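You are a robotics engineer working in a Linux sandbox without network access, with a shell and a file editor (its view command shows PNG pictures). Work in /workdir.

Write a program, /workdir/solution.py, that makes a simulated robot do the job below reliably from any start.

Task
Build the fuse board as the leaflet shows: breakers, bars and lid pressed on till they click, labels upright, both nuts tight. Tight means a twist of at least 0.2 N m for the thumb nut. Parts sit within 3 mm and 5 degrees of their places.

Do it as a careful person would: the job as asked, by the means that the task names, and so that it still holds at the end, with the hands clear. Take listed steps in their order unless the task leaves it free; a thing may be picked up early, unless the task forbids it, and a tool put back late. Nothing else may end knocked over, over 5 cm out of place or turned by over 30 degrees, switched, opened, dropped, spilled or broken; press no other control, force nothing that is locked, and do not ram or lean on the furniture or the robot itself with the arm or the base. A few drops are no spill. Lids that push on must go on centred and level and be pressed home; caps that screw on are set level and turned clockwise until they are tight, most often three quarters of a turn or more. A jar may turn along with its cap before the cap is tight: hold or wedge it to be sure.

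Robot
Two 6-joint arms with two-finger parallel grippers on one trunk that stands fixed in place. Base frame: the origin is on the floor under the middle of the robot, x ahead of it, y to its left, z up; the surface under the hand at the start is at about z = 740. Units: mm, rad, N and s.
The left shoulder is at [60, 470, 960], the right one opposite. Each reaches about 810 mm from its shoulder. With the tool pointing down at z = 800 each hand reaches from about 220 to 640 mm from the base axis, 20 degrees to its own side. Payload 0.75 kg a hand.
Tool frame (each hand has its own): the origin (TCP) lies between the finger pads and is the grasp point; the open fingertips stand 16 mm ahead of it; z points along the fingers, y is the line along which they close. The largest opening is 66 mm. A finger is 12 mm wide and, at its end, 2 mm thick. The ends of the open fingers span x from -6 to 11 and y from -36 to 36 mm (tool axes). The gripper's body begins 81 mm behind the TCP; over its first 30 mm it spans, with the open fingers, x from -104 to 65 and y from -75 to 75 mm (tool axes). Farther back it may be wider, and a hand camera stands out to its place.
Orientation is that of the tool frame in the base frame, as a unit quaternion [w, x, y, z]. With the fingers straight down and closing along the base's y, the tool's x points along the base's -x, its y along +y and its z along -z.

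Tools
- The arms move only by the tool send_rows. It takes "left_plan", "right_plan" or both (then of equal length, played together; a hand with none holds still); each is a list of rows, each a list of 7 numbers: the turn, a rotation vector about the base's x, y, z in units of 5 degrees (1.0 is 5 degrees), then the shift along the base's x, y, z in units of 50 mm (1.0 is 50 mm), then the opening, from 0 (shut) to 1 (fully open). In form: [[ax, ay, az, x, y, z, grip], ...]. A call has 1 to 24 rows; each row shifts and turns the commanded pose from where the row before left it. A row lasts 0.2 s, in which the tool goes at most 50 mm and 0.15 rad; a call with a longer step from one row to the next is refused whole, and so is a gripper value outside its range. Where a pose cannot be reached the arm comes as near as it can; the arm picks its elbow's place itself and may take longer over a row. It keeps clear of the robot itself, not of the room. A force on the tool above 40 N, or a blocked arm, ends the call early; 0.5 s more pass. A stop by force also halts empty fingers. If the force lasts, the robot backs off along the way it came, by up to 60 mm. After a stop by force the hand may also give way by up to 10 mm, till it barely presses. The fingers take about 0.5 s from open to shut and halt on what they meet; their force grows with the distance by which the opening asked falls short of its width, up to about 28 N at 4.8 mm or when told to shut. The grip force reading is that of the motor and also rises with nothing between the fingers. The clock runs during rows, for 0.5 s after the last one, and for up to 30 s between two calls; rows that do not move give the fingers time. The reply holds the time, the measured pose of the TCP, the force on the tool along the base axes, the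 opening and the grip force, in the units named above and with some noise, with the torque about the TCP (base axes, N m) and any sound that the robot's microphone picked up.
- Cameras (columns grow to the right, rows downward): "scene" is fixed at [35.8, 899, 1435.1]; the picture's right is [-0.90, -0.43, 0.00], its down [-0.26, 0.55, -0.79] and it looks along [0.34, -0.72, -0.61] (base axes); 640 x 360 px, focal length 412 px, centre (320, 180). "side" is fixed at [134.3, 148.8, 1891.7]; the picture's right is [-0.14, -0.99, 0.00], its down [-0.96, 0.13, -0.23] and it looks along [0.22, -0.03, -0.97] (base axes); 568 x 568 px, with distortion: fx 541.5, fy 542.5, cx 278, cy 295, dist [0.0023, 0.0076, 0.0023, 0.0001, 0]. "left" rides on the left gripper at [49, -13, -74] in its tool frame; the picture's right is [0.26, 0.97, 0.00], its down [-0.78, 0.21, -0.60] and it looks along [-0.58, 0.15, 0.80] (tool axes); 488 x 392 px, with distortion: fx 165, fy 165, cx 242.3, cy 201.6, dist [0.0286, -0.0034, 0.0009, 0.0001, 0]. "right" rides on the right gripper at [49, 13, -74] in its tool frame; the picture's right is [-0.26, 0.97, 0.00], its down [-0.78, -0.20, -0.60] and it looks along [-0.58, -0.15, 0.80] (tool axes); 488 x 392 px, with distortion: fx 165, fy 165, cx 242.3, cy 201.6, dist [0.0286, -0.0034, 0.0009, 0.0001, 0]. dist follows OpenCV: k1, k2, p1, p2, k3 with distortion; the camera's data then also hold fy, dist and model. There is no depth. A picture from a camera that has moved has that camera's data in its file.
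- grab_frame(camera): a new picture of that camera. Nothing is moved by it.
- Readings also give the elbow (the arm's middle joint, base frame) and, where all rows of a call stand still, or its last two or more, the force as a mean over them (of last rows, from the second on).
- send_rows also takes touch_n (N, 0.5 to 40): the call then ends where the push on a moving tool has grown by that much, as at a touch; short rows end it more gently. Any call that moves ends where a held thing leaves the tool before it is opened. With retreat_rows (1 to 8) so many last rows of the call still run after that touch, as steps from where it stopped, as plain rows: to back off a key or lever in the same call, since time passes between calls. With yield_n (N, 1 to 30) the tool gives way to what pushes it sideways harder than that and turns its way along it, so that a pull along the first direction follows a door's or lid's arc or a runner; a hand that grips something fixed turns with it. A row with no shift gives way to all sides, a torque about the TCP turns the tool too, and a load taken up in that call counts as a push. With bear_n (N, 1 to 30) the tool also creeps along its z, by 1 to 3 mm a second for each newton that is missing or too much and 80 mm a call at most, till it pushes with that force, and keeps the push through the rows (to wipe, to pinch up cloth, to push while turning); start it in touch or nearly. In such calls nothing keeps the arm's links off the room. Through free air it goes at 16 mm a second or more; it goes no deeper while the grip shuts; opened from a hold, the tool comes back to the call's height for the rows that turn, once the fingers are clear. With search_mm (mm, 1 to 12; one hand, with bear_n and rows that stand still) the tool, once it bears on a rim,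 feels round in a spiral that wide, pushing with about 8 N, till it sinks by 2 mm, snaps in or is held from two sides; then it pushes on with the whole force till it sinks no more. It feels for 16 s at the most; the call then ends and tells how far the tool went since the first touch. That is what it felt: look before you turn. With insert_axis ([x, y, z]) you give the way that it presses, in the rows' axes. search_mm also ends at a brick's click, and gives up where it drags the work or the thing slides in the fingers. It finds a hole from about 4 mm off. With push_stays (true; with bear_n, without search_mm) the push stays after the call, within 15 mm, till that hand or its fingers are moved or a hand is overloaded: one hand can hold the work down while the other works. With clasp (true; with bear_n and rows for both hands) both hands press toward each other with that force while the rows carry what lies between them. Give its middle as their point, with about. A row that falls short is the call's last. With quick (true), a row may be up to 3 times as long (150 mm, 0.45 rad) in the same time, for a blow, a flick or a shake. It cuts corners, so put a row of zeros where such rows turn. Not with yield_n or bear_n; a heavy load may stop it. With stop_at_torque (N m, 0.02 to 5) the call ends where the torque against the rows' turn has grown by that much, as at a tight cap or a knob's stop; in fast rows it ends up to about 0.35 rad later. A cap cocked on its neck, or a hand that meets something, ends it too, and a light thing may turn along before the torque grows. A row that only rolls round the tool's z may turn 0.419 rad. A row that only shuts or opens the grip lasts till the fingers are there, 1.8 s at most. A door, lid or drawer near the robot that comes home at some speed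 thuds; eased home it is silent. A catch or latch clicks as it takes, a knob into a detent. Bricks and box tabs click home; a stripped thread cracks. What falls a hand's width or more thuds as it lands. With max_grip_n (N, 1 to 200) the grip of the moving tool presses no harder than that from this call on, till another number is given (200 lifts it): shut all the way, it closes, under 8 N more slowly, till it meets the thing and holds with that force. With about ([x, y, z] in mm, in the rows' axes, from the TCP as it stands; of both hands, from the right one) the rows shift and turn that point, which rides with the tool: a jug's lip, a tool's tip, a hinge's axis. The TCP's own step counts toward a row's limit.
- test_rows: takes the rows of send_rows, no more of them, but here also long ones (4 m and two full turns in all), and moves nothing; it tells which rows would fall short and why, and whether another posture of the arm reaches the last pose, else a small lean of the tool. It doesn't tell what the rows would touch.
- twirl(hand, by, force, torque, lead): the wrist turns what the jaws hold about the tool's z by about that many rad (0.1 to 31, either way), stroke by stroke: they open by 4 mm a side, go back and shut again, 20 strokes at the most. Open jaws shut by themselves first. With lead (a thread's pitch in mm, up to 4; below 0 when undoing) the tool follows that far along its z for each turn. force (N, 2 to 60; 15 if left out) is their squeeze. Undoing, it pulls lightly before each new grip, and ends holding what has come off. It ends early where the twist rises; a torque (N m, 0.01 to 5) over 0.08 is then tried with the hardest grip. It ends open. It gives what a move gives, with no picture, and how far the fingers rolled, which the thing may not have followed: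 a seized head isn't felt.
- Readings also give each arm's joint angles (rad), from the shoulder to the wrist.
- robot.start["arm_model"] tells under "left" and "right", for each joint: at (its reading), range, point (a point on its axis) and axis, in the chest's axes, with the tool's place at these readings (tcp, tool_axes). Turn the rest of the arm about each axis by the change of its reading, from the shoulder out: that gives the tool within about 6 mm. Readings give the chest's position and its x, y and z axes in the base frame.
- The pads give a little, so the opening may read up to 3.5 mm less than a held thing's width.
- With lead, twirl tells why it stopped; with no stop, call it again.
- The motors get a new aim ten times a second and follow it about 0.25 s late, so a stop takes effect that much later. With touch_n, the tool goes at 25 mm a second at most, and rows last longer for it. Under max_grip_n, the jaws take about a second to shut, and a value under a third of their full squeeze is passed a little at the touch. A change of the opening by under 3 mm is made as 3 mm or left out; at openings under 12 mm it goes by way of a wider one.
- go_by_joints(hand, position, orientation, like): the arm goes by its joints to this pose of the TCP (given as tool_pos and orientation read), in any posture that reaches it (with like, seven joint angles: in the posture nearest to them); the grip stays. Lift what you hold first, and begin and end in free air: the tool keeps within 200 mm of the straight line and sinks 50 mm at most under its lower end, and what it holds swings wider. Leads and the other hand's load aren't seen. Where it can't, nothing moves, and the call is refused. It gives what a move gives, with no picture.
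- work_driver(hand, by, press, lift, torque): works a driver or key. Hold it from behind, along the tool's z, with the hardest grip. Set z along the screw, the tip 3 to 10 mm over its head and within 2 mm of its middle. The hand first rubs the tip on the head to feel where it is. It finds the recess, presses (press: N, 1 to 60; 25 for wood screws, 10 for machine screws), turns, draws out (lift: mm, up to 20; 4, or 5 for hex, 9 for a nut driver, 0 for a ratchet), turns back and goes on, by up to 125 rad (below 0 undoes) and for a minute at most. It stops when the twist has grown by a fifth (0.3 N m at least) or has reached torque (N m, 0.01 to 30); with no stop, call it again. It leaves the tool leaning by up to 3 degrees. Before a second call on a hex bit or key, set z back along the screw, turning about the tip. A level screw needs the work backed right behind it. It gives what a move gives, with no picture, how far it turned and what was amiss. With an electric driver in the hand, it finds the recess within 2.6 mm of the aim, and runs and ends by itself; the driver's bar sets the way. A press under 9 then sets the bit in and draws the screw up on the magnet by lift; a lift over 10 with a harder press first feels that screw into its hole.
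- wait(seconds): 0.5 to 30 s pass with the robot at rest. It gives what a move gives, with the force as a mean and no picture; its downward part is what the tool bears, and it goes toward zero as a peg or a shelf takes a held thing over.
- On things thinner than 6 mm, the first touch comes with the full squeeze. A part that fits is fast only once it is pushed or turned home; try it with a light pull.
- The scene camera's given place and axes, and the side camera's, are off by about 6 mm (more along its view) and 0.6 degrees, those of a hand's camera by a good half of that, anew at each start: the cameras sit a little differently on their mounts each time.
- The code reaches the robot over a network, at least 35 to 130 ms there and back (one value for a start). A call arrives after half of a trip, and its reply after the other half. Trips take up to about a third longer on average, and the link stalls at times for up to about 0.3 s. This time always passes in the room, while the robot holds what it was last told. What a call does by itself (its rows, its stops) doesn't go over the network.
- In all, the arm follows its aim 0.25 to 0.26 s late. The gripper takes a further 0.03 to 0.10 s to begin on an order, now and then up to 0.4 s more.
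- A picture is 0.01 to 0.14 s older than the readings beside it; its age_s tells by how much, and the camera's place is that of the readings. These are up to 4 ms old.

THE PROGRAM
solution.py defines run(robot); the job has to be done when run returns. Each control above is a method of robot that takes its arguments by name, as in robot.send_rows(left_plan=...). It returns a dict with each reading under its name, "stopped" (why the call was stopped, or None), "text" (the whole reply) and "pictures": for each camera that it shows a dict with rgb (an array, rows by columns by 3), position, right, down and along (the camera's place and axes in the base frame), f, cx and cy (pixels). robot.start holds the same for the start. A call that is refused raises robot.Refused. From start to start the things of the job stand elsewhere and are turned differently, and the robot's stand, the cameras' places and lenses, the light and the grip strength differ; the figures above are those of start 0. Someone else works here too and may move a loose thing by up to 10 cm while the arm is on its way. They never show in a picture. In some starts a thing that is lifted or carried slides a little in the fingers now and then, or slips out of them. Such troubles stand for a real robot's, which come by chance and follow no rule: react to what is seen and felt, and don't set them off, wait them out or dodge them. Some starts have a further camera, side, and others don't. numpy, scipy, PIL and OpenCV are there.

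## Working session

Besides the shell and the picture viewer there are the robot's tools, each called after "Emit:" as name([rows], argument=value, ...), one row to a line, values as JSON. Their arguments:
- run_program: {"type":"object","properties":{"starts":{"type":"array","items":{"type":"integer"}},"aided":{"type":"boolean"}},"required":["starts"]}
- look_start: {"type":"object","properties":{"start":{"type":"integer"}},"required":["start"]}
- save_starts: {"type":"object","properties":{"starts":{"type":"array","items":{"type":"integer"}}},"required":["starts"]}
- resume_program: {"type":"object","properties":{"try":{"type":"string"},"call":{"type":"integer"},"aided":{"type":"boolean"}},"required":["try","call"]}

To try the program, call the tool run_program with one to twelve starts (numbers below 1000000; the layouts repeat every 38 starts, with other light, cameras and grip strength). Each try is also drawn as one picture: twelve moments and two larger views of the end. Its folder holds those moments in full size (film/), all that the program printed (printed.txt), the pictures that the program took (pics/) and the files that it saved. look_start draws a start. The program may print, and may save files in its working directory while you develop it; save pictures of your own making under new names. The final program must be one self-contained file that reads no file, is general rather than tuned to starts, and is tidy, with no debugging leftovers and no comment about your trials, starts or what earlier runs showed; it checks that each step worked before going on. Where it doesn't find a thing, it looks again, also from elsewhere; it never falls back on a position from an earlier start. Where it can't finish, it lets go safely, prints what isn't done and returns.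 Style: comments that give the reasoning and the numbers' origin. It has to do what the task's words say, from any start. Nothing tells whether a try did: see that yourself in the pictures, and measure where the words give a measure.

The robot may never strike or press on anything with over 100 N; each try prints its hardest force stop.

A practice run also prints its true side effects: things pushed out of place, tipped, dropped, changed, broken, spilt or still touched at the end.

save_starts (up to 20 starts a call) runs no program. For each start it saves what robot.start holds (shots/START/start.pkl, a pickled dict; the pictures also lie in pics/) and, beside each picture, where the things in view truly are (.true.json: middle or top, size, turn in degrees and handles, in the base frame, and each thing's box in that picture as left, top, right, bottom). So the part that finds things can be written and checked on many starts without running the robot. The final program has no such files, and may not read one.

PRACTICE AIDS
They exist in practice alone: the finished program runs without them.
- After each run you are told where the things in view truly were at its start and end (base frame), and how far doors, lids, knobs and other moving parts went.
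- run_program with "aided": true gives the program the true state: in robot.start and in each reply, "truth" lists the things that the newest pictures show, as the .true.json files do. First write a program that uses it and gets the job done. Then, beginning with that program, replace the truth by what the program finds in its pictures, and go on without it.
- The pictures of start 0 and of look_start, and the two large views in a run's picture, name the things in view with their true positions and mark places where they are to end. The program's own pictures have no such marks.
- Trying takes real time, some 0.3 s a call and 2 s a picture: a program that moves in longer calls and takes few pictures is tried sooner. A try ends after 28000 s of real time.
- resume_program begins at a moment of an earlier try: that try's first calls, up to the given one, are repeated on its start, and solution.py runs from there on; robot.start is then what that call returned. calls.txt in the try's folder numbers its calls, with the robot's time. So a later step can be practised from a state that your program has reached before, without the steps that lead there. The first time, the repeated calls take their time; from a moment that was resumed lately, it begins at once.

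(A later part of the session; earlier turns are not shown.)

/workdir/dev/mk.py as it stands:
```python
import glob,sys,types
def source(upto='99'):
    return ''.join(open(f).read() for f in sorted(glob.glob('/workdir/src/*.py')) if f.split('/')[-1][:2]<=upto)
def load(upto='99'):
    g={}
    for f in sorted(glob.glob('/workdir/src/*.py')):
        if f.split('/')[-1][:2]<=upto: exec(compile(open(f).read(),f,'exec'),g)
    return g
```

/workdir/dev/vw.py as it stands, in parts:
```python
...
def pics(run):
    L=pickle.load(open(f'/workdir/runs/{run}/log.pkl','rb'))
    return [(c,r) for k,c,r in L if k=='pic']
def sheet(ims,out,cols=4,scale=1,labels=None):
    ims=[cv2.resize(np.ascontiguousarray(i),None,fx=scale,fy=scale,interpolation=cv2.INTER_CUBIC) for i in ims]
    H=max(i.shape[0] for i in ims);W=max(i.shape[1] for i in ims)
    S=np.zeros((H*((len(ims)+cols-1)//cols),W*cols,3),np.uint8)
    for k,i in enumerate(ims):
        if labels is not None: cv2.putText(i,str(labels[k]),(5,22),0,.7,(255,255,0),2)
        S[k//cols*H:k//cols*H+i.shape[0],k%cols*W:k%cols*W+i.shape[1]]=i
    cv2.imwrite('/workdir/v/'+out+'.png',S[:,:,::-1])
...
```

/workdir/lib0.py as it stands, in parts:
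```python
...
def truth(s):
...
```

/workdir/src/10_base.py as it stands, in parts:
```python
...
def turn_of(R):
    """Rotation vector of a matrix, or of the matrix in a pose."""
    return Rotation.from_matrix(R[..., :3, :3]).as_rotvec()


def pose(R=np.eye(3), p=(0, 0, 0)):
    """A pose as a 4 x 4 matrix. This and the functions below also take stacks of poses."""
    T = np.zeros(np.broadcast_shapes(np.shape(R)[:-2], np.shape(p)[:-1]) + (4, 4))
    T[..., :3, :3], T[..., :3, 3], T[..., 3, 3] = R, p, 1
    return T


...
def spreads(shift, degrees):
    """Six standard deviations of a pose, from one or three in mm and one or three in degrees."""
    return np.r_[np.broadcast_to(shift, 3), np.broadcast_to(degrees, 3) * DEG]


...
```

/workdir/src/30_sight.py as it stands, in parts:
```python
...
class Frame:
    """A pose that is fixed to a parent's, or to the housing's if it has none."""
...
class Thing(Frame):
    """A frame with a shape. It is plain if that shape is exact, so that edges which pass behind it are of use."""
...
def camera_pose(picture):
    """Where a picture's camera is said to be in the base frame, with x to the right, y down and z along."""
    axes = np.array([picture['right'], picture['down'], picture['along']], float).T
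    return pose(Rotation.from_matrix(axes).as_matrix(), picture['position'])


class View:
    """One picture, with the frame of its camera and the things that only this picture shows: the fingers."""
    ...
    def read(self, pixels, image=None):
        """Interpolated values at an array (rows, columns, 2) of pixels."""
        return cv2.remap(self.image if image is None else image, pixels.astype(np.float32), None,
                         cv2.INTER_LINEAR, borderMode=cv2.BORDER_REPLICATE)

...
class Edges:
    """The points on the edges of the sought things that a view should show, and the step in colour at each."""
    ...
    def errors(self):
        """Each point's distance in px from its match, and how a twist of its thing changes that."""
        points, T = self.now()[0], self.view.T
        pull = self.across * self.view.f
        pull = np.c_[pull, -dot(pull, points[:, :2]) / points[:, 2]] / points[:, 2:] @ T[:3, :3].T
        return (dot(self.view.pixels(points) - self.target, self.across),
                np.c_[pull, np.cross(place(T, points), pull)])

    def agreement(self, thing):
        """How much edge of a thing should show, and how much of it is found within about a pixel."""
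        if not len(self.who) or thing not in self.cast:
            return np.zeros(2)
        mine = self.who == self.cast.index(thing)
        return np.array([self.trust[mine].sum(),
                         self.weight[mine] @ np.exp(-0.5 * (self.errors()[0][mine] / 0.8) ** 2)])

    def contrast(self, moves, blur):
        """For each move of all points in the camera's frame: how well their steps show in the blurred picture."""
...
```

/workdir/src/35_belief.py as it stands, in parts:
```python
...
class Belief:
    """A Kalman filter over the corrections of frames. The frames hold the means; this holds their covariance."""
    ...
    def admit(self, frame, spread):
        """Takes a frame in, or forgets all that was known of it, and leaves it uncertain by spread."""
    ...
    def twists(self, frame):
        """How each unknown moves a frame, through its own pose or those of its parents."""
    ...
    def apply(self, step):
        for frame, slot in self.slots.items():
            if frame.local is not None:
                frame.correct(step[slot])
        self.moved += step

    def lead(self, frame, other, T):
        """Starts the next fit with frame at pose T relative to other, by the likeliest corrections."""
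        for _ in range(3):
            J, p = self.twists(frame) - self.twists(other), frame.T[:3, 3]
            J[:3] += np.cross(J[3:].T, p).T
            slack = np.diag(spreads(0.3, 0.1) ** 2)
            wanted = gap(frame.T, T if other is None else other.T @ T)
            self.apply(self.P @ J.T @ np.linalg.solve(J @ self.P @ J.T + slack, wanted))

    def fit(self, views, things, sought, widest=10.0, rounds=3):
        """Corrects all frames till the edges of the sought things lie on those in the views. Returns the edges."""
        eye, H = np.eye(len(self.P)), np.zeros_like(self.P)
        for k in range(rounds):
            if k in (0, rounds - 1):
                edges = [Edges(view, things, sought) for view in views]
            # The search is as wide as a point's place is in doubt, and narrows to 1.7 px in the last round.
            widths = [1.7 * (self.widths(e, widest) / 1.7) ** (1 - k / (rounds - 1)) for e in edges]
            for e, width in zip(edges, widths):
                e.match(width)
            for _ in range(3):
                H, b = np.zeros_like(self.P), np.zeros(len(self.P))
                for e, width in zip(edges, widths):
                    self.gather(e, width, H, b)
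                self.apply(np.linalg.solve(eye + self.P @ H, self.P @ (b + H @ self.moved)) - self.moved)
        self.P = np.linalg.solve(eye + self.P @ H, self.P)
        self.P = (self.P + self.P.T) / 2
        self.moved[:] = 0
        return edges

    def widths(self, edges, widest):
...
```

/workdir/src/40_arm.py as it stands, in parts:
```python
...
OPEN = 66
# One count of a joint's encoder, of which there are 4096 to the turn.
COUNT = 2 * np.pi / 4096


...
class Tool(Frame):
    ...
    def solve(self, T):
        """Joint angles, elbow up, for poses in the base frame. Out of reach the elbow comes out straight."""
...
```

View /workdir/start0/pics/000_side.png

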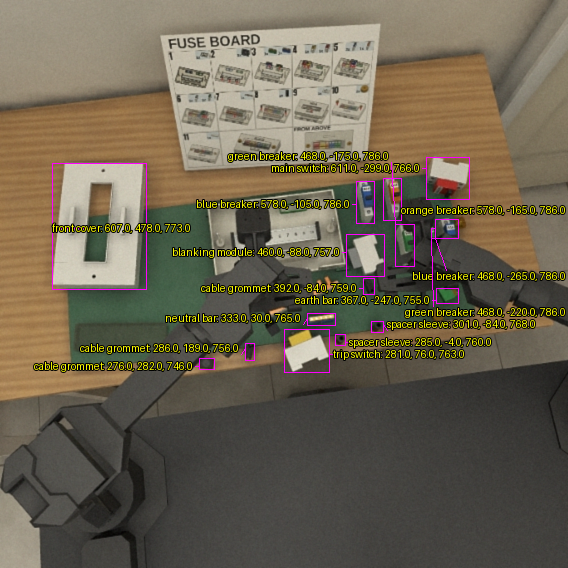

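```bash
cd /workdir; cat solution.py; cat dev/vw.py; cat lib0.py; cat dev/k0.py; ls runs/006_start0 runs/006_start0/pics; nproc; free -g
```

```text
import sys,os;sys.path.insert(0,'/workdir/dev');sys.path.insert(0,'/workdir')
from k0 import *;import lib0
def run(robot):
    d=Dev(robot);s=int(os.getcwd().split('start')[-1]);t0=time.time()
    o=[t for t in lib0.truth(s%38) if t['name']=='orange breaker'][0]['centre'];hx,hy=o[0]-48,o[1]+265
    def V(h,p,*o,g=None):
        p=np.array(p,float)
        while ik(h,T_(ori(*o),p+(8,0,0))) is None: p[:2]+=(SH(h)-p)[:2]*.02
        if d.move(h,p,ori(*o),g=g,step=45,hold=1) is not None: d.grab(h)
    d.move('right',[300,-450,1030],ori(0),step=45)
    for x,y in((-70,60),(-200,70),(-200,330),(0,330)): V('left',[hx+x,hy+y,930],0)
    d.move('left',[300,450,1030],ori(0),step=45);d.grab('scene')
    if 'side' in robot.start['pictures']: d.grab('side')
    for x,y in((0,-400),(-200,-400),(-200,-180),(-40,-200)): V('right',[hx+x,hy+y,930],0)
    if s==0:
        for g in(.75,.5,.25,0): V('right',[640,-250,1060],0,60,g=g)
        d.move('right',[400,-130,1000],ori(0),g=1)
        for g in(.75,.5,.25,0): V('left',[640,250,1060],0,60,g=g)
        V('left',[400,40,1030],-90,30,g=1)
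        for y in(45,90,-45,-90):
            d.move('right',[400,-130,1000],ori(y));d.grab('left')
        for p,o in(([400,-250,950],(0,)),([401,-250,950],(0,)),([401,-250,955],(0,)),([450,-300,920],(40,20))):
            q=Rot.from_matrix(ori(*o)).as_quat()[[3,0,1,2]];t=time.time()
            r=robot.go_by_joints(hand='right',position=p,orientation=list(q));print(time.time()-t,r['t'],r['right_tool_pos'],r['right_orientation'],r['text'][:150])
        print(r['text'])
    d.save();print('end',time.time()-t0,d.r['t'])
import pickle,cv2,numpy as np
def pics(run):
    L=pickle.load(open(f'/workdir/runs/{run}/log.pkl','rb'))
    return [(c,r) for k,c,r in L if k=='pic']
def sheet(ims,out,cols=4,scale=1,labels=None):
    ims=[cv2.resize(np.ascontiguousarray(i),None,fx=scale,fy=scale,interpolation=cv2.INTER_CUBIC) for i in ims]
    H=max(i.shape[0] for i in ims);W=max(i.shape[1] for i in ims)
    S=np.zeros((H*((len(ims)+cols-1)//cols),W*cols,3),np.uint8)
    for k,i in enumerate(ims):
        if labels is not None: cv2.putText(i,str(labels[k]),(5,22),0,.7,(255,255,0),2)
        S[k//cols*H:k//cols*H+i.shape[0],k%cols*W:k%cols*W+i.shape[1]]=i
    cv2.imwrite('/workdir/v/'+out+'.png',S[:,:,::-1])
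def zoom(im,x0,y0,x1,y1,s=4,gamma=1,grid=20):
    a=im[y0:y1,x0:x1].astype(np.float32)/255
    a=(cv2.resize(a**gamma,None,fx=s,fy=s,interpolation=cv2.INTER_CUBIC).clip(0,1)*255).astype(np.uint8).copy()
    if grid:
        for x in range(-(-x0//grid)*grid,x1,grid):
            cv2.putText(a,str(x),(int((x-x0+.5)*s)-12,12),0,.4,(255,255,0),1)
            for y in range(-(-y0//grid)*grid,y1,grid): cv2.circle(a,(int((x-x0+.5)*s),int((y-y0+.5)*s)),1,(255,0,255),-1)
        for y in range(-(-y0//grid)*grid,y1,grid): cv2.putText(a,str(y),(0,int((y-y0+.5)*s)+4),0,.4,(255,255,0),1)
    return a
def plots(items,out,cols=3,size=(480,300)):
    "items: (title,[(x,y),...],line)"
    ims=[];C=[(200,0,0),(0,130,0),(0,0,220),(200,120,0),(150,0,150),(0,140,140)]
    for it in items:
        title,series=it[:2];line=len(it)<3 or it[2]
        W,H=size;im=np.full((H,W,3),255,np.uint8)
        xs=np.concatenate([np.ravel(s[0]) for s in series]);ys=np.concatenate([np.ravel(s[1]) for s in series])
        x0,x1,y0,y1=xs.min(),xs.max()+1e-9,ys.min(),ys.max()+1e-9
        f=lambda x,y:(int(50+(x-x0)/(x1-x0)*(W-60)),int(H-20-(y-y0)/(y1-y0)*(H-42)))
        for k in range(5):
            x=x0+(x1-x0)*k/4;y=y0+(y1-y0)*k/4
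            cv2.line(im,f(x,y0),f(x,y1),(225,)*3);cv2.line(im,f(x0,y),f(x1,y),(225,)*3)
            cv2.putText(im,'%.4g'%x,(f(x,y0)[0]-28,H-4),0,.38,(0,0,0));cv2.putText(im,'%.4g'%y,(0,f(x0,y)[1]+4),0,.38,(0,0,0))
        for s,c in zip(series,C*5):
            p=[f(a,b) for a,b in zip(*s)]
            for a in p: cv2.circle(im,a,2,c,-1)
            if line: cv2.polylines(im,[np.array(p)],False,c,1,cv2.LINE_AA)
        cv2.putText(im,title,(60,14),0,.5,(0,0,0));ims.append(im)
    sheet(ims,out,cols)
import pickle,json,cv2,numpy as np
def load(s): return pickle.load(open(f'/workdir/shots/{s}/start.pkl','rb'))
def truth(s):
    out={}
    for c in ['scene','side','left','right']:
        try: t=json.load(open(f'/workdir/shots/{s}/pics/000_{c}.true.json'))
        except Exception: continue
        for th in t['things']:
            key=(th['name'],tuple(th.get('centre',th.get('top',[0]))))
            out[key]=th
    return list(out.values())
def ray(p,u,v):
    K=np.array([[p['f'],0,p['cx']],[0,p.get('fy',p['f']),p['cy']],[0,0,1]])
    d=np.array(p.get('dist',np.zeros(5)),float)
    x,y=cv2.undistortPoints(np.array([[[u,v]]],float),K,d)[0,0]
    return np.array(p['position']),x*np.array(p['right'])+y*np.array(p['down'])+np.array(p['along'])
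def onz(p,u,v,z):
    o,d=ray(p,u,v); return o+d*(z-o[2])/d[2]
def tri(*obs):
    A=np.zeros((3,3));b=np.zeros(3)
    for p,u,v in obs:
        o,d=ray(p,u,v); d=d/np.linalg.norm(d); M=np.eye(3)-np.outer(d,d); A+=M;b+=M@o
    return np.linalg.solve(A,b)
import numpy as np, pickle, time
from scipy.spatial.transform import Rotation as Rot
def rot(v): return Rot.from_rotvec(v).as_matrix()
def logR(R): return Rot.from_matrix(R).as_rotvec()
def q2R(q): return Rot.from_quat([q[1],q[2],q[3],q[0]]).as_matrix()
def Rx(a): return rot([a,0,0])
def Ry(a): return rot([0,a,0])
def Rz(a): return rot([0,0,a])
def T_(R,p):
    T=np.eye(4);T[:3,:3]=R;T[:3,3]=p;return T
UP=np.hypot(300,60);BEND=np.arctan2(60,300);FORE=300.;HAND=199.7
SG={'left':-1,'right':1}
def SH(h): return np.array([60,-470*SG[h],960.])
TOOL=np.array([[0,0,1.],[0,1,0],[-1,0,0]])  # tool axes in the last link's (x forward)
def fk(h,q,full=False):
    s=SG[h];R1=Rz(s*q[0]);R2=R1@Ry(q[1]);E=SH(h)+R2@[60,0,300]
    R3=R2@Ry(q[2]-np.pi/2);W=E+R3@[FORE,0,0];R4=R3@Rx(s*q[3]);R5=R4@Ry(q[4]);R6=R5@Rx(s*q[5])
    T=T_(R6@TOOL,W+R6@[HAND,0,0])
    if not full: return T
    ax=np.array([[0,0,s],R1[:,1],R1[:,1],s*R3[:,0],R4[:,1],s*R5[:,0]]);pt=np.array([SH(h),SH(h),E,W,W,W])
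    return T,ax,pt
def jac(h,q):
    T,ax,pt=fk(h,q,True); return np.vstack([np.cross(ax,T[:3,3]-pt).T,ax.T])
def ik(h,T):
    s=SG[h];R6=T[:3,:3]@TOOL.T;W=T[:3,3]-HAND*R6[:,0]-SH(h)
    d=np.linalg.norm(W)
    if d>604: return None
    yaw=np.arctan2(W[1],W[0]);el=np.arctan2(W[2],np.hypot(W[0],W[1]))
    a=np.arccos((UP**2+d*d-FORE**2)/(2*UP*d));b=np.arccos((FORE**2+d*d-UP**2)/(2*FORE*d))
    q2=np.pi/2-el-a-BEND;p=b-el;q3=p+np.pi/2-q2
    M=(Rz(yaw)@Ry(p)).T@R6
    q5=np.arccos(np.clip(M[0,0],-1,1));q4=np.arctan2(M[1,0],-M[2,0]);q6=np.arctan2(M[0,1],M[0,2])
    return np.array([s*yaw,q2,q3,s*q4,q5,s*q6])
def q6(r,h): return np.delete(np.array(r[h+'_joint angles']),2)
def Tr(r,h): return T_(q2R(r[h+'_orientation']),r[h+'_tool_pos'])
DOWN=np.diag([-1.,1,-1])
def ori(yaw=0,tilt=0,roll=0):
    "yaw about z; tilt>0: fingers point forward; roll about the horizontal forward axis"
    return Rz(np.radians(yaw))@Rx(np.radians(roll))@Ry(-np.radians(tilt))@DOWN
class Dev:
    def __init__(s,robot):
        s.robot=robot;s.r=robot.start;s.log=[('start',None,robot.start)]
        s.cmd={h:Tr(s.r,h) for h in SG};s.g={h:1. for h in SG}
    def rows(s,h,Ts,g=None,hold=0,**kw):
        if g is not None: s.g[h]=g
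        rows=[];T0=s.cmd[h]
        for T in Ts:
            rows.append(list(np.degrees(logR(T[:3,:3]@T0[:3,:3].T))/5)+list((T[:3,3]-T0[:3,3])/50)+[s.g[h]]);T0=T
        rows+=[[0]*6+[s.g[h]]]*hold
        for i in range(0,len(rows),24): s.r=s.robot.send_rows(**{h+'_plan':rows[i:i+24]},**kw)
        s.cmd[h]=T0;s.log.append(('move',{k:v.copy() for k,v in s.cmd.items()},s.r));return s.r
    def move(s,h,p,R,g=None,hold=2,step=35,**kw):
        T0=s.cmd[h];T1=T_(R,p);dp=T1[:3,3]-T0[:3,3];dr=logR(R@T0[:3,:3].T)
        n=int(max(1,np.ceil(np.linalg.norm(dp)/step),np.ceil(np.linalg.norm(dr)/.12)))
        Ts=[T_(rot(dr*k/n)@T0[:3,:3],T0[:3,3]+dp*k/n) for k in range(1,n+1)]
        for T in Ts:
            q=ik(h,T)
            if q is None or abs(q[5])>3 or q[4]>2.15 or q[4]<.15: print('unreachable',h,p,q);return None
        return s.rows(h,Ts,g,hold,**kw)
    def grab(s,c):
        g=s.robot.grab_frame(camera=c);s.log.append(('pic',c,dict(s.r,pictures=g['pictures'],truth=g.get('truth'))));return g['pictures'][c]
    def save(s): pickle.dump(s.log,open('log.pkl','wb'))
runs/006_start0:
calls.txt
film
film.png
log.pkl
pics
printed.txt
solution.py

runs/006_start0/pics:
000_left.json
000_left.png
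000_right.json
000_right.png
000_scene.json
000_scene.png
000_side.json
000_side.png
003_left.json
003_left.png
006_left.json
006_left.png
008_left.json
008_left.png
010_left.json
010_left.png
013_scene.json
013_scene.png
014_side.json
014_side.png
016_right.json
016_right.png
018_right.json
018_right.png
021_right.json
021_right.png
023_right.json
023_right.png
025_right.json
025_right.png
028_right.json
028_right.png
030_right.json
030_right.png
032_right.json
032_right.png
036_left.json
036_left.png
038_left.json
038_left.png
041_left.json
041_left.png
043_left.json
043_left.png
046_left.json
046_left.png
048_left.json
048_left.png
051_left.json
051_left.png
054_left.json
054_left.png
056_left.json
056_left.png
2
               total        used        free      shared  buff/cache   available
Mem:               3           0           3           0           0           3
Swap:              0           0           0
```

```bash
cd /workdir; cat > dev/t20.py <<'EOF'
import sys,time,pickle;sys.path[:0]=['/workdir/dev','/workdir']
import mk,vw,lib0;globals().update(mk.load('40'))
ims=[]
for s in (0,1,2,3):
    P=vw.pics(f'006_start{s}')
    for c,r in P[:10]:
        if c in('left','right') : ims.append(r['pictures'][c]['rgb'])
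vw.sheet(ims[:8]+ims[16:20],'a',4,.75)
for s in (0,1,2,3,5,7,8):
    st=lib0.load(s);print(s,st['left_tool_pos'],st['right_tool_pos'],st['left_orientation'],st['chest position'])
EOF
python dev/t20.py
```

```text
0 [317.7, 157.3, 1067.8] [333.7, -116.8, 984.9] [-0.004, 0.0, 1.0, 0.005] [-0.1, 0.1, 960.0]
1 [273.0, 98.5, 1071.9] [261.6, -125.4, 1084.2] [-0.003, 0.001, 1.0, 0.004] [-0.0, 0.0, 960.0]
2 [343.1, 87.4, 1025.4] [462.9, -328.0, 1001.8] [-0.004, 0.001, 1.0, 0.005] [-0.0, -0.0, 959.9]
3 [346.7, 72.7, 1029.2] [308.3, -174.7, 1077.2] [-0.003, 0.0, 1.0, 0.005] [0.0, 0.1, 959.9]
5 [268.7, 109.2, 1076.4] [315.2, -160.3, 1062.7] [-0.004, 0.001, 1.0, 0.005] [-0.1, 0.1, 960.0]
7 [336.3, 110.7, 995.1] [324.6, -141.9, 1039.2] [-0.003, 0.001, 1.0, 0.004] [0.1, -0.2, 959.9]
8 [328.2, 133.5, 996.9] [364.8, -204.9, 1025.4] [-0.004, 0.0, 1.0, 0.004] [-0.1, -0.1, 959.9]
```

View /workdir/v/a.png

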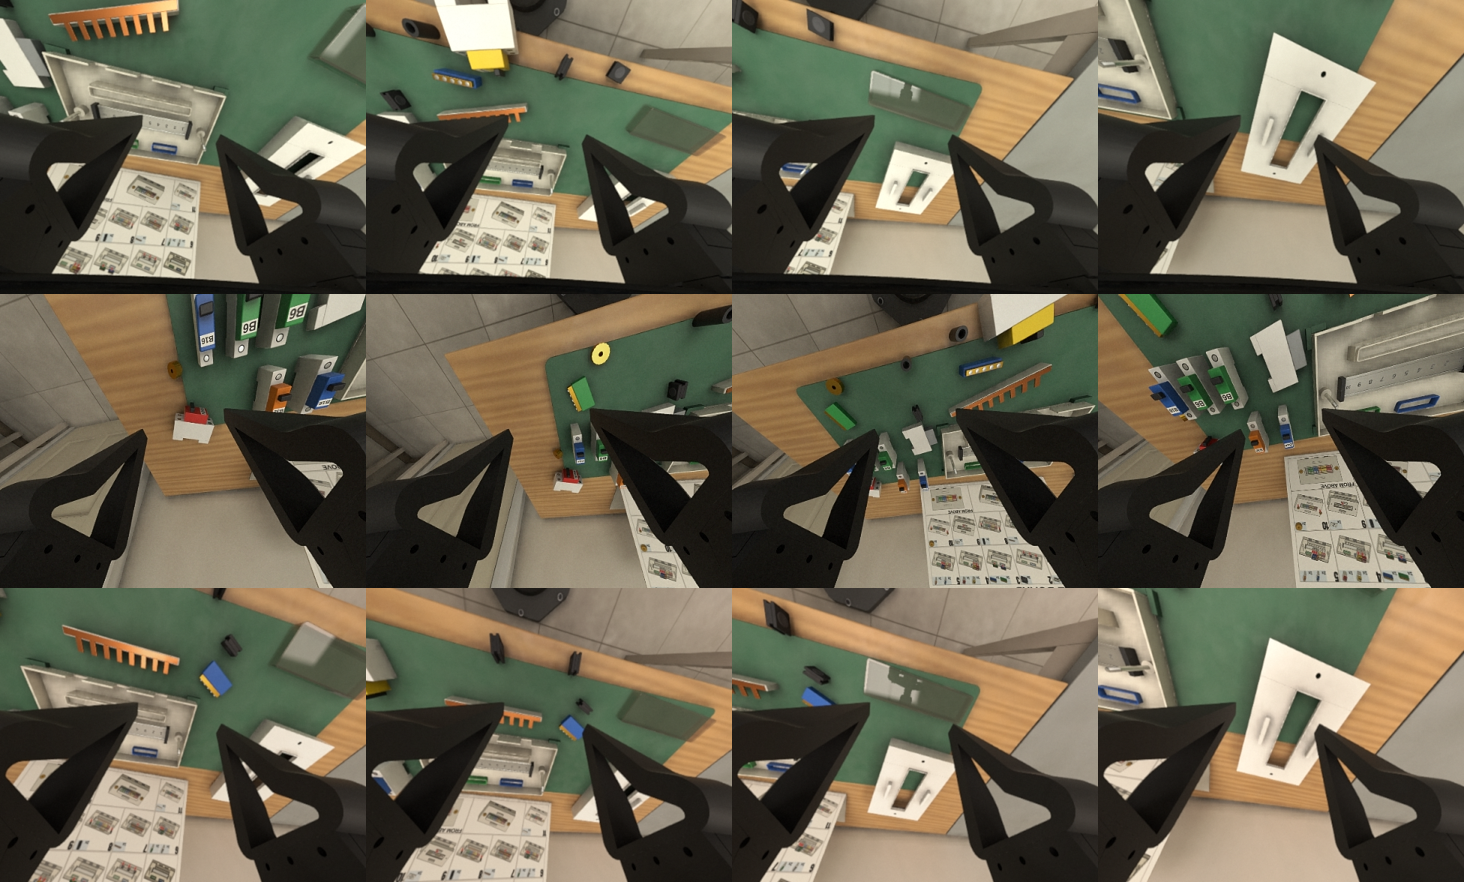

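```bash
cd /workdir; python - <<'EOF'
import re
s=open('src/35_belief.py').read()
old=s[s.index("    def lead(self"):s.index("    def fit(self")]
new='''    def lead(self, frame, other, T):
        """Starts the next fit with frame at pose T relative to other, by the likeliest corrections."""
        for _ in range(3):
            J, p = self.twists(frame) - self.twists(other), frame.T[:3, 3]
            J[:3] += np.cross(J[3:].T, p).T
            slack = np.diag(spreads(0.3, 0.1) ** 2)
            self.apply(self.P @ J.T @ np.linalg.solve(J @ self.P @ J.T + slack, gap(frame.T, other.T @ T)))

    def seek(self, view, things, sought, tries=1500):
        """A coarse search for things that move as one, over all the poses that their doubt allows."""
        edges, frame = Edges(view, things, sought), sought[0]
        if edges.sure.sum() < 25:
            return 0
        J, back = self.twists(frame) - self.twists(view.camera), inv(view.T)
        J[:3] += np.cross(J[3:].T, view.T[:3, 3]).T
        J = np.kron(np.eye(2), back[:3, :3]) @ J
        root = np.linalg.cholesky(J @ self.P @ J.T + 1e-10 * np.eye(6))
        leaders, step, width = np.zeros((1, 6)), 1.2, np.median(self.widths(edges, 60))
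        for k in range(6):
            parents = leaders[np.arange(tries // 3 if k else tries) % len(leaders)]
            draws = np.vstack([leaders, parents + step * dice.normal(size=parents.shape)])
            moves = pose(rot(draws @ root[3:].T), draws @ root[:3].T)
            marks = edges.contrast(moves, np.clip(width * step / 5, 1.2, 7)) - 0.003 * dot(draws, draws)
            leaders, step = draws[np.argsort(-marks)[:24 >> k // 2]], step * (0.55 if k else 0.35)
        self.lead(frame, view.camera, moves[marks.argmax()] @ back @ frame.T)
        return marks.max()

'''
s=s.replace(old,new)
open('src/35_belief.py','w').write(s)
s=open('src/40_arm.py').read()
s=s.replace('''# One count of a joint's encoder, of which there are 4096 to the turn.
COUNT = 2 * np.pi / 4096
''','')
open('src/40_arm.py','w').write(s)
EOF
cat > dev/ov.py <<'EOF'
import cv2,numpy as np
def overlay(view,edges=None,scale=2,gamma=.75,text=None,crop=None):
    im=(np.clip(view.raw*view.gain/255,0,1)**gamma*255).astype(np.uint8)
    x0,y0=0,0
    if crop is not None:
        x0,y0,x1,y1=[int(c) for c in crop];im=cv2.copyMakeBorder(im,400,400,400,400,cv2.BORDER_CONSTANT)[y0+400:y1+400,x0+400:x1+400]
    im=cv2.resize(im,None,fx=scale,fy=scale,interpolation=cv2.INTER_CUBIC)
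    for e in ([] if edges is None else edges if isinstance(edges,list) else [edges]):
        if not len(e.who): continue
        px=e.aim()[1]
        ok=(e.weight*np.exp(-.5*(e.errors()[0]/.8)**2)>.3*e.trust) if hasattr(e,'weight') else np.ones(len(px),bool)
        for p,o in zip(px,ok):
            c=(int(round(((p[0]-x0+.5)*scale-.5)*16)),int(round(((p[1]-y0+.5)*scale-.5)*16)))
            cv2.circle(im,c,14,(0,255,255) if o else (255,0,255),-1,cv2.LINE_AA,4)
    if text: cv2.putText(im,text,(4,im.shape[0]-8),0,.55,(255,255,0),2)
    return im
EOF
cat > dev/t21.py <<'EOF'
import sys,time,pickle;sys.path[:0]=['/workdir/dev','/workdir']
import mk,vw,lib0,ov;globals().update(mk.load('40'))
np.set_printoptions(precision=2,suppress=True,linewidth=170)
def first_gain(rgb):
    px=rgb[::3,::3].reshape(-1,3).astype(float);low=px.min(1)
    return RGB[COLOUR['white']]/np.median(px[(low>np.percentile(low,96))],0)
ims=[]
for s in range(38):
    st=lib0.load(s);pic=st['pictures']['scene'];t0=time.time()
    B=Belief();base=Frame(pose(p=(-560,-90,-748)));B.admit(base,spreads((45,65,3),(.1,.1,.5)))
    cam=Frame(camera_pose(pic),base);B.admit(cam,spreads(7,.6))
    world=Frame(np.eye(4));fixed=[Thing(k,np.eye(4),world) for k in('housing','mat','table')]
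    v=View(pic,cam,first_gain(pic['rgb']))
    m=B.seek(v,fixed,fixed,4000);t1=time.time()
    E=B.fit([v],fixed,fixed,4)
    o=[t for t in lib0.truth(s) if t['name']=='orange breaker'][0]['centre'];hx,hy=o[0]-48,o[1]+265
    H=inv(base.T)
    print(s,round(m,2),H[:3,3]-(hx,hy,748),turn_of(H)/DEG,[E[0].agreement(t).round().tolist() for t in fixed],round(t1-t0,2),round(time.time()-t1,2))
    ims.append(ov.overlay(v,E[0],1,text=str(s)))
vw.sheet(ims[:12],'a',3,.8)
EOF
python dev/t21.py
```

```text
0 0.47 [3.2  1.37 0.43] [ 0.    0.01 -0.04] [[512.0, 394.0], [306.0, 201.0], [147.0, 109.0]] 0.21 0.03
1 0.42 [3.08 3.17 0.53] [0.02 0.01 0.01] [[483.0, 331.0], [296.0, 188.0], [141.0, 97.0]] 0.18 0.03
2 0.43 [-4.22  4.35  1.23] [-0.01 -0.01  0.32] [[532.0, 349.0], [434.0, 310.0], [135.0, 68.0]] 0.16 0.03
3 0.48 [-10.3   -5.88   1.37] [-0.02 -0.03 -0.24] [[542.0, 391.0], [423.0, 331.0], [132.0, 81.0]] 0.15 0.03
4 0.44 [-5.28  2.89  1.68] [ 0.02 -0.03  0.16] [[489.0, 333.0], [322.0, 235.0], [131.0, 96.0]] 0.15 0.03
5 0.59 [4.34 4.49 2.4 ] [ 0.02 -0.03  0.01] [[392.0, 315.0], [296.0, 203.0], [101.0, 78.0]] 0.17 0.03
6 0.33 [-16.82   5.57   1.12] [ 0.03 -0.02 -0.01] [[426.0, 278.0], [361.0, 227.0], [181.0, 113.0]] 0.18 0.03
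7 0.43 [-9.   -5.52  0.99] [-0.02 -0.01  0.06] [[482.0, 347.0], [351.0, 224.0], [218.0, 125.0]] 0.17 0.04
8 0.42 [-15.07  -1.92   0.95] [-0.01  0.    0.22] [[509.0, 341.0], [376.0, 254.0], [228.0, 133.0]] 0.17 0.03
9 0.47 [-4.31  1.52  0.72] [ 0.   -0.02  0.09] [[494.0, 397.0], [337.0, 237.0], [144.0, 94.0]] 0.2 0.03
10 0.41 [-6.55 -1.92  0.61] [-0.01 -0.03  0.02] [[455.0, 327.0], [368.0, 245.0], [144.0, 83.0]] 0.17 0.03
11 0.57 [-2.19  2.56  1.15] [ 0.03 -0.03 -0.12] [[445.0, 344.0], [362.0, 304.0], [102.0, 79.0]] 0.19 0.03
12 0.5 [2.01 2.13 1.27] [ 0.01 -0.03  0.21] [[481.0, 326.0], [397.0, 277.0], [106.0, 82.0]] 0.17 0.03
13 0.36 [-0.96 11.45 -0.58] [-0.    0.01  0.17] [[544.0, 411.0], [385.0, 214.0], [199.0, 108.0]] 0.18 0.04
14 0.28 [-5.43 -3.82  0.76] [ 0.01 -0.   -0.21] [[624.0, 315.0], [413.0, 256.0], [140.0, 90.0]] 0.18 0.03
15 0.45 [ 4.12 -6.69  3.02] [-0.02 -0.05 -0.18] [[516.0, 321.0], [425.0, 319.0], [116.0, 64.0]] 0.17 0.03
16 0.48 [-18.3  -12.05   2.21] [-0.03 -0.01  0.04] [[524.0, 395.0], [335.0, 242.0], [195.0, 110.0]] 0.18 0.04
17 0.47 [-8.41  4.14 -0.22] [-0.   -0.02 -0.07] [[518.0, 389.0], [289.0, 206.0], [97.0, 60.0]] 0.18 0.03
18 0.44 [-0.54  0.81  0.48] [ 0.02 -0.02 -0.01] [[535.0, 383.0], [280.0, 188.0], [138.0, 100.0]] 0.17 0.04
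19 0.19 [ 10.55 119.44  -0.27] [ 0.01  0.02 -0.05] [[509.0, 104.0], [340.0, 127.0], [229.0, 91.0]] 0.19 0.04
20 0.32 [-16.84   9.12   0.99] [ 0.02 -0.02 -0.04] [[416.0, 255.0], [354.0, 223.0], [199.0, 104.0]] 0.19 0.04
21 0.38 [-7.04 14.87  2.  ] [ 0.03 -0.01  0.2 ] [[484.0, 334.0], [357.0, 229.0], [138.0, 99.0]] 0.19 0.04
22 0.29 [-12.08  -8.39   2.21] [-0.02 -0.01  0.2 ] [[606.0, 290.0], [408.0, 273.0], [146.0, 87.0]] 0.23 0.04
23 0.59 [-1.74 -0.92  1.35] [ 0.   -0.02  0.14] [[530.0, 398.0], [380.0, 329.0], [103.0, 83.0]] 0.2 0.03
24 0.47 [-9.33  8.49  0.7 ] [ 0.01 -0.02 -0.03] [[497.0, 373.0], [332.0, 255.0], [145.0, 88.0]] 0.2 0.04
25 0.36 [-3.7   3.43  0.22] [ 0.02 -0.    0.01] [[556.0, 354.0], [355.0, 171.0], [190.0, 95.0]] 0.18 0.04
26 0.47 [ -8.51 -14.55  -0.53] [ 0.   -0.01 -0.24] [[490.0, 377.0], [360.0, 259.0], [151.0, 86.0]] 0.2 0.04
27 0.3 [-0.44  1.96  0.22] [ 0.01  0.   -0.1 ] [[640.0, 230.0], [423.0, 269.0], [183.0, 107.0]] 0.17 0.04
28 0.53 [-1.43 -0.99  0.74] [-0.   -0.    0.11] [[450.0, 363.0], [251.0, 191.0], [97.0, 74.0]] 0.19 0.03
29 0.55 [  3.45 -10.29  -0.29] [-0.01 -0.01  0.08] [[477.0, 358.0], [364.0, 317.0], [102.0, 72.0]] 0.18 0.03
30 0.51 [-5.44 -1.22 -0.09] [0.01 0.   0.19] [[478.0, 351.0], [358.0, 268.0], [130.0, 72.0]] 0.17 0.03
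31 0.44 [ 1.28 -0.17 -0.53] [ 0.03  0.01 -0.18] [[554.0, 434.0], [313.0, 186.0], [214.0, 123.0]] 0.18 0.04
32 0.41 [-13.08   4.01  -0.41] [ 0.   -0.    0.29] [[473.0, 299.0], [334.0, 231.0], [201.0, 98.0]] 0.16 0.03
33 0.46 [ 5.24 -0.3   1.2 ] [-0.01 -0.02  0.  ] [[533.0, 394.0], [429.0, 325.0], [118.0, 69.0]] 0.17 0.03
34 0.58 [-3.44  4.01  0.38] [-0.01 -0.02 -0.09] [[440.0, 358.0], [289.0, 238.0], [104.0, 87.0]] 0.18 0.03
35 0.4 [1.27 0.82 0.27] [-0.   -0.01 -0.02] [[438.0, 299.0], [320.0, 195.0], [153.0, 89.0]] 0.18 0.04
36 0.3 [-0.57  3.47  1.06] [-0.02 -0.02  0.2 ] [[574.0, 332.0], [427.0, 272.0], [172.0, 102.0]] 0.2 0.04
37 0.42 [-0.14 10.43  0.34] [-0.02  0.01  0.04] [[465.0, 318.0], [304.0, 214.0], [252.0, 95.0]] 0.2 0.04
```

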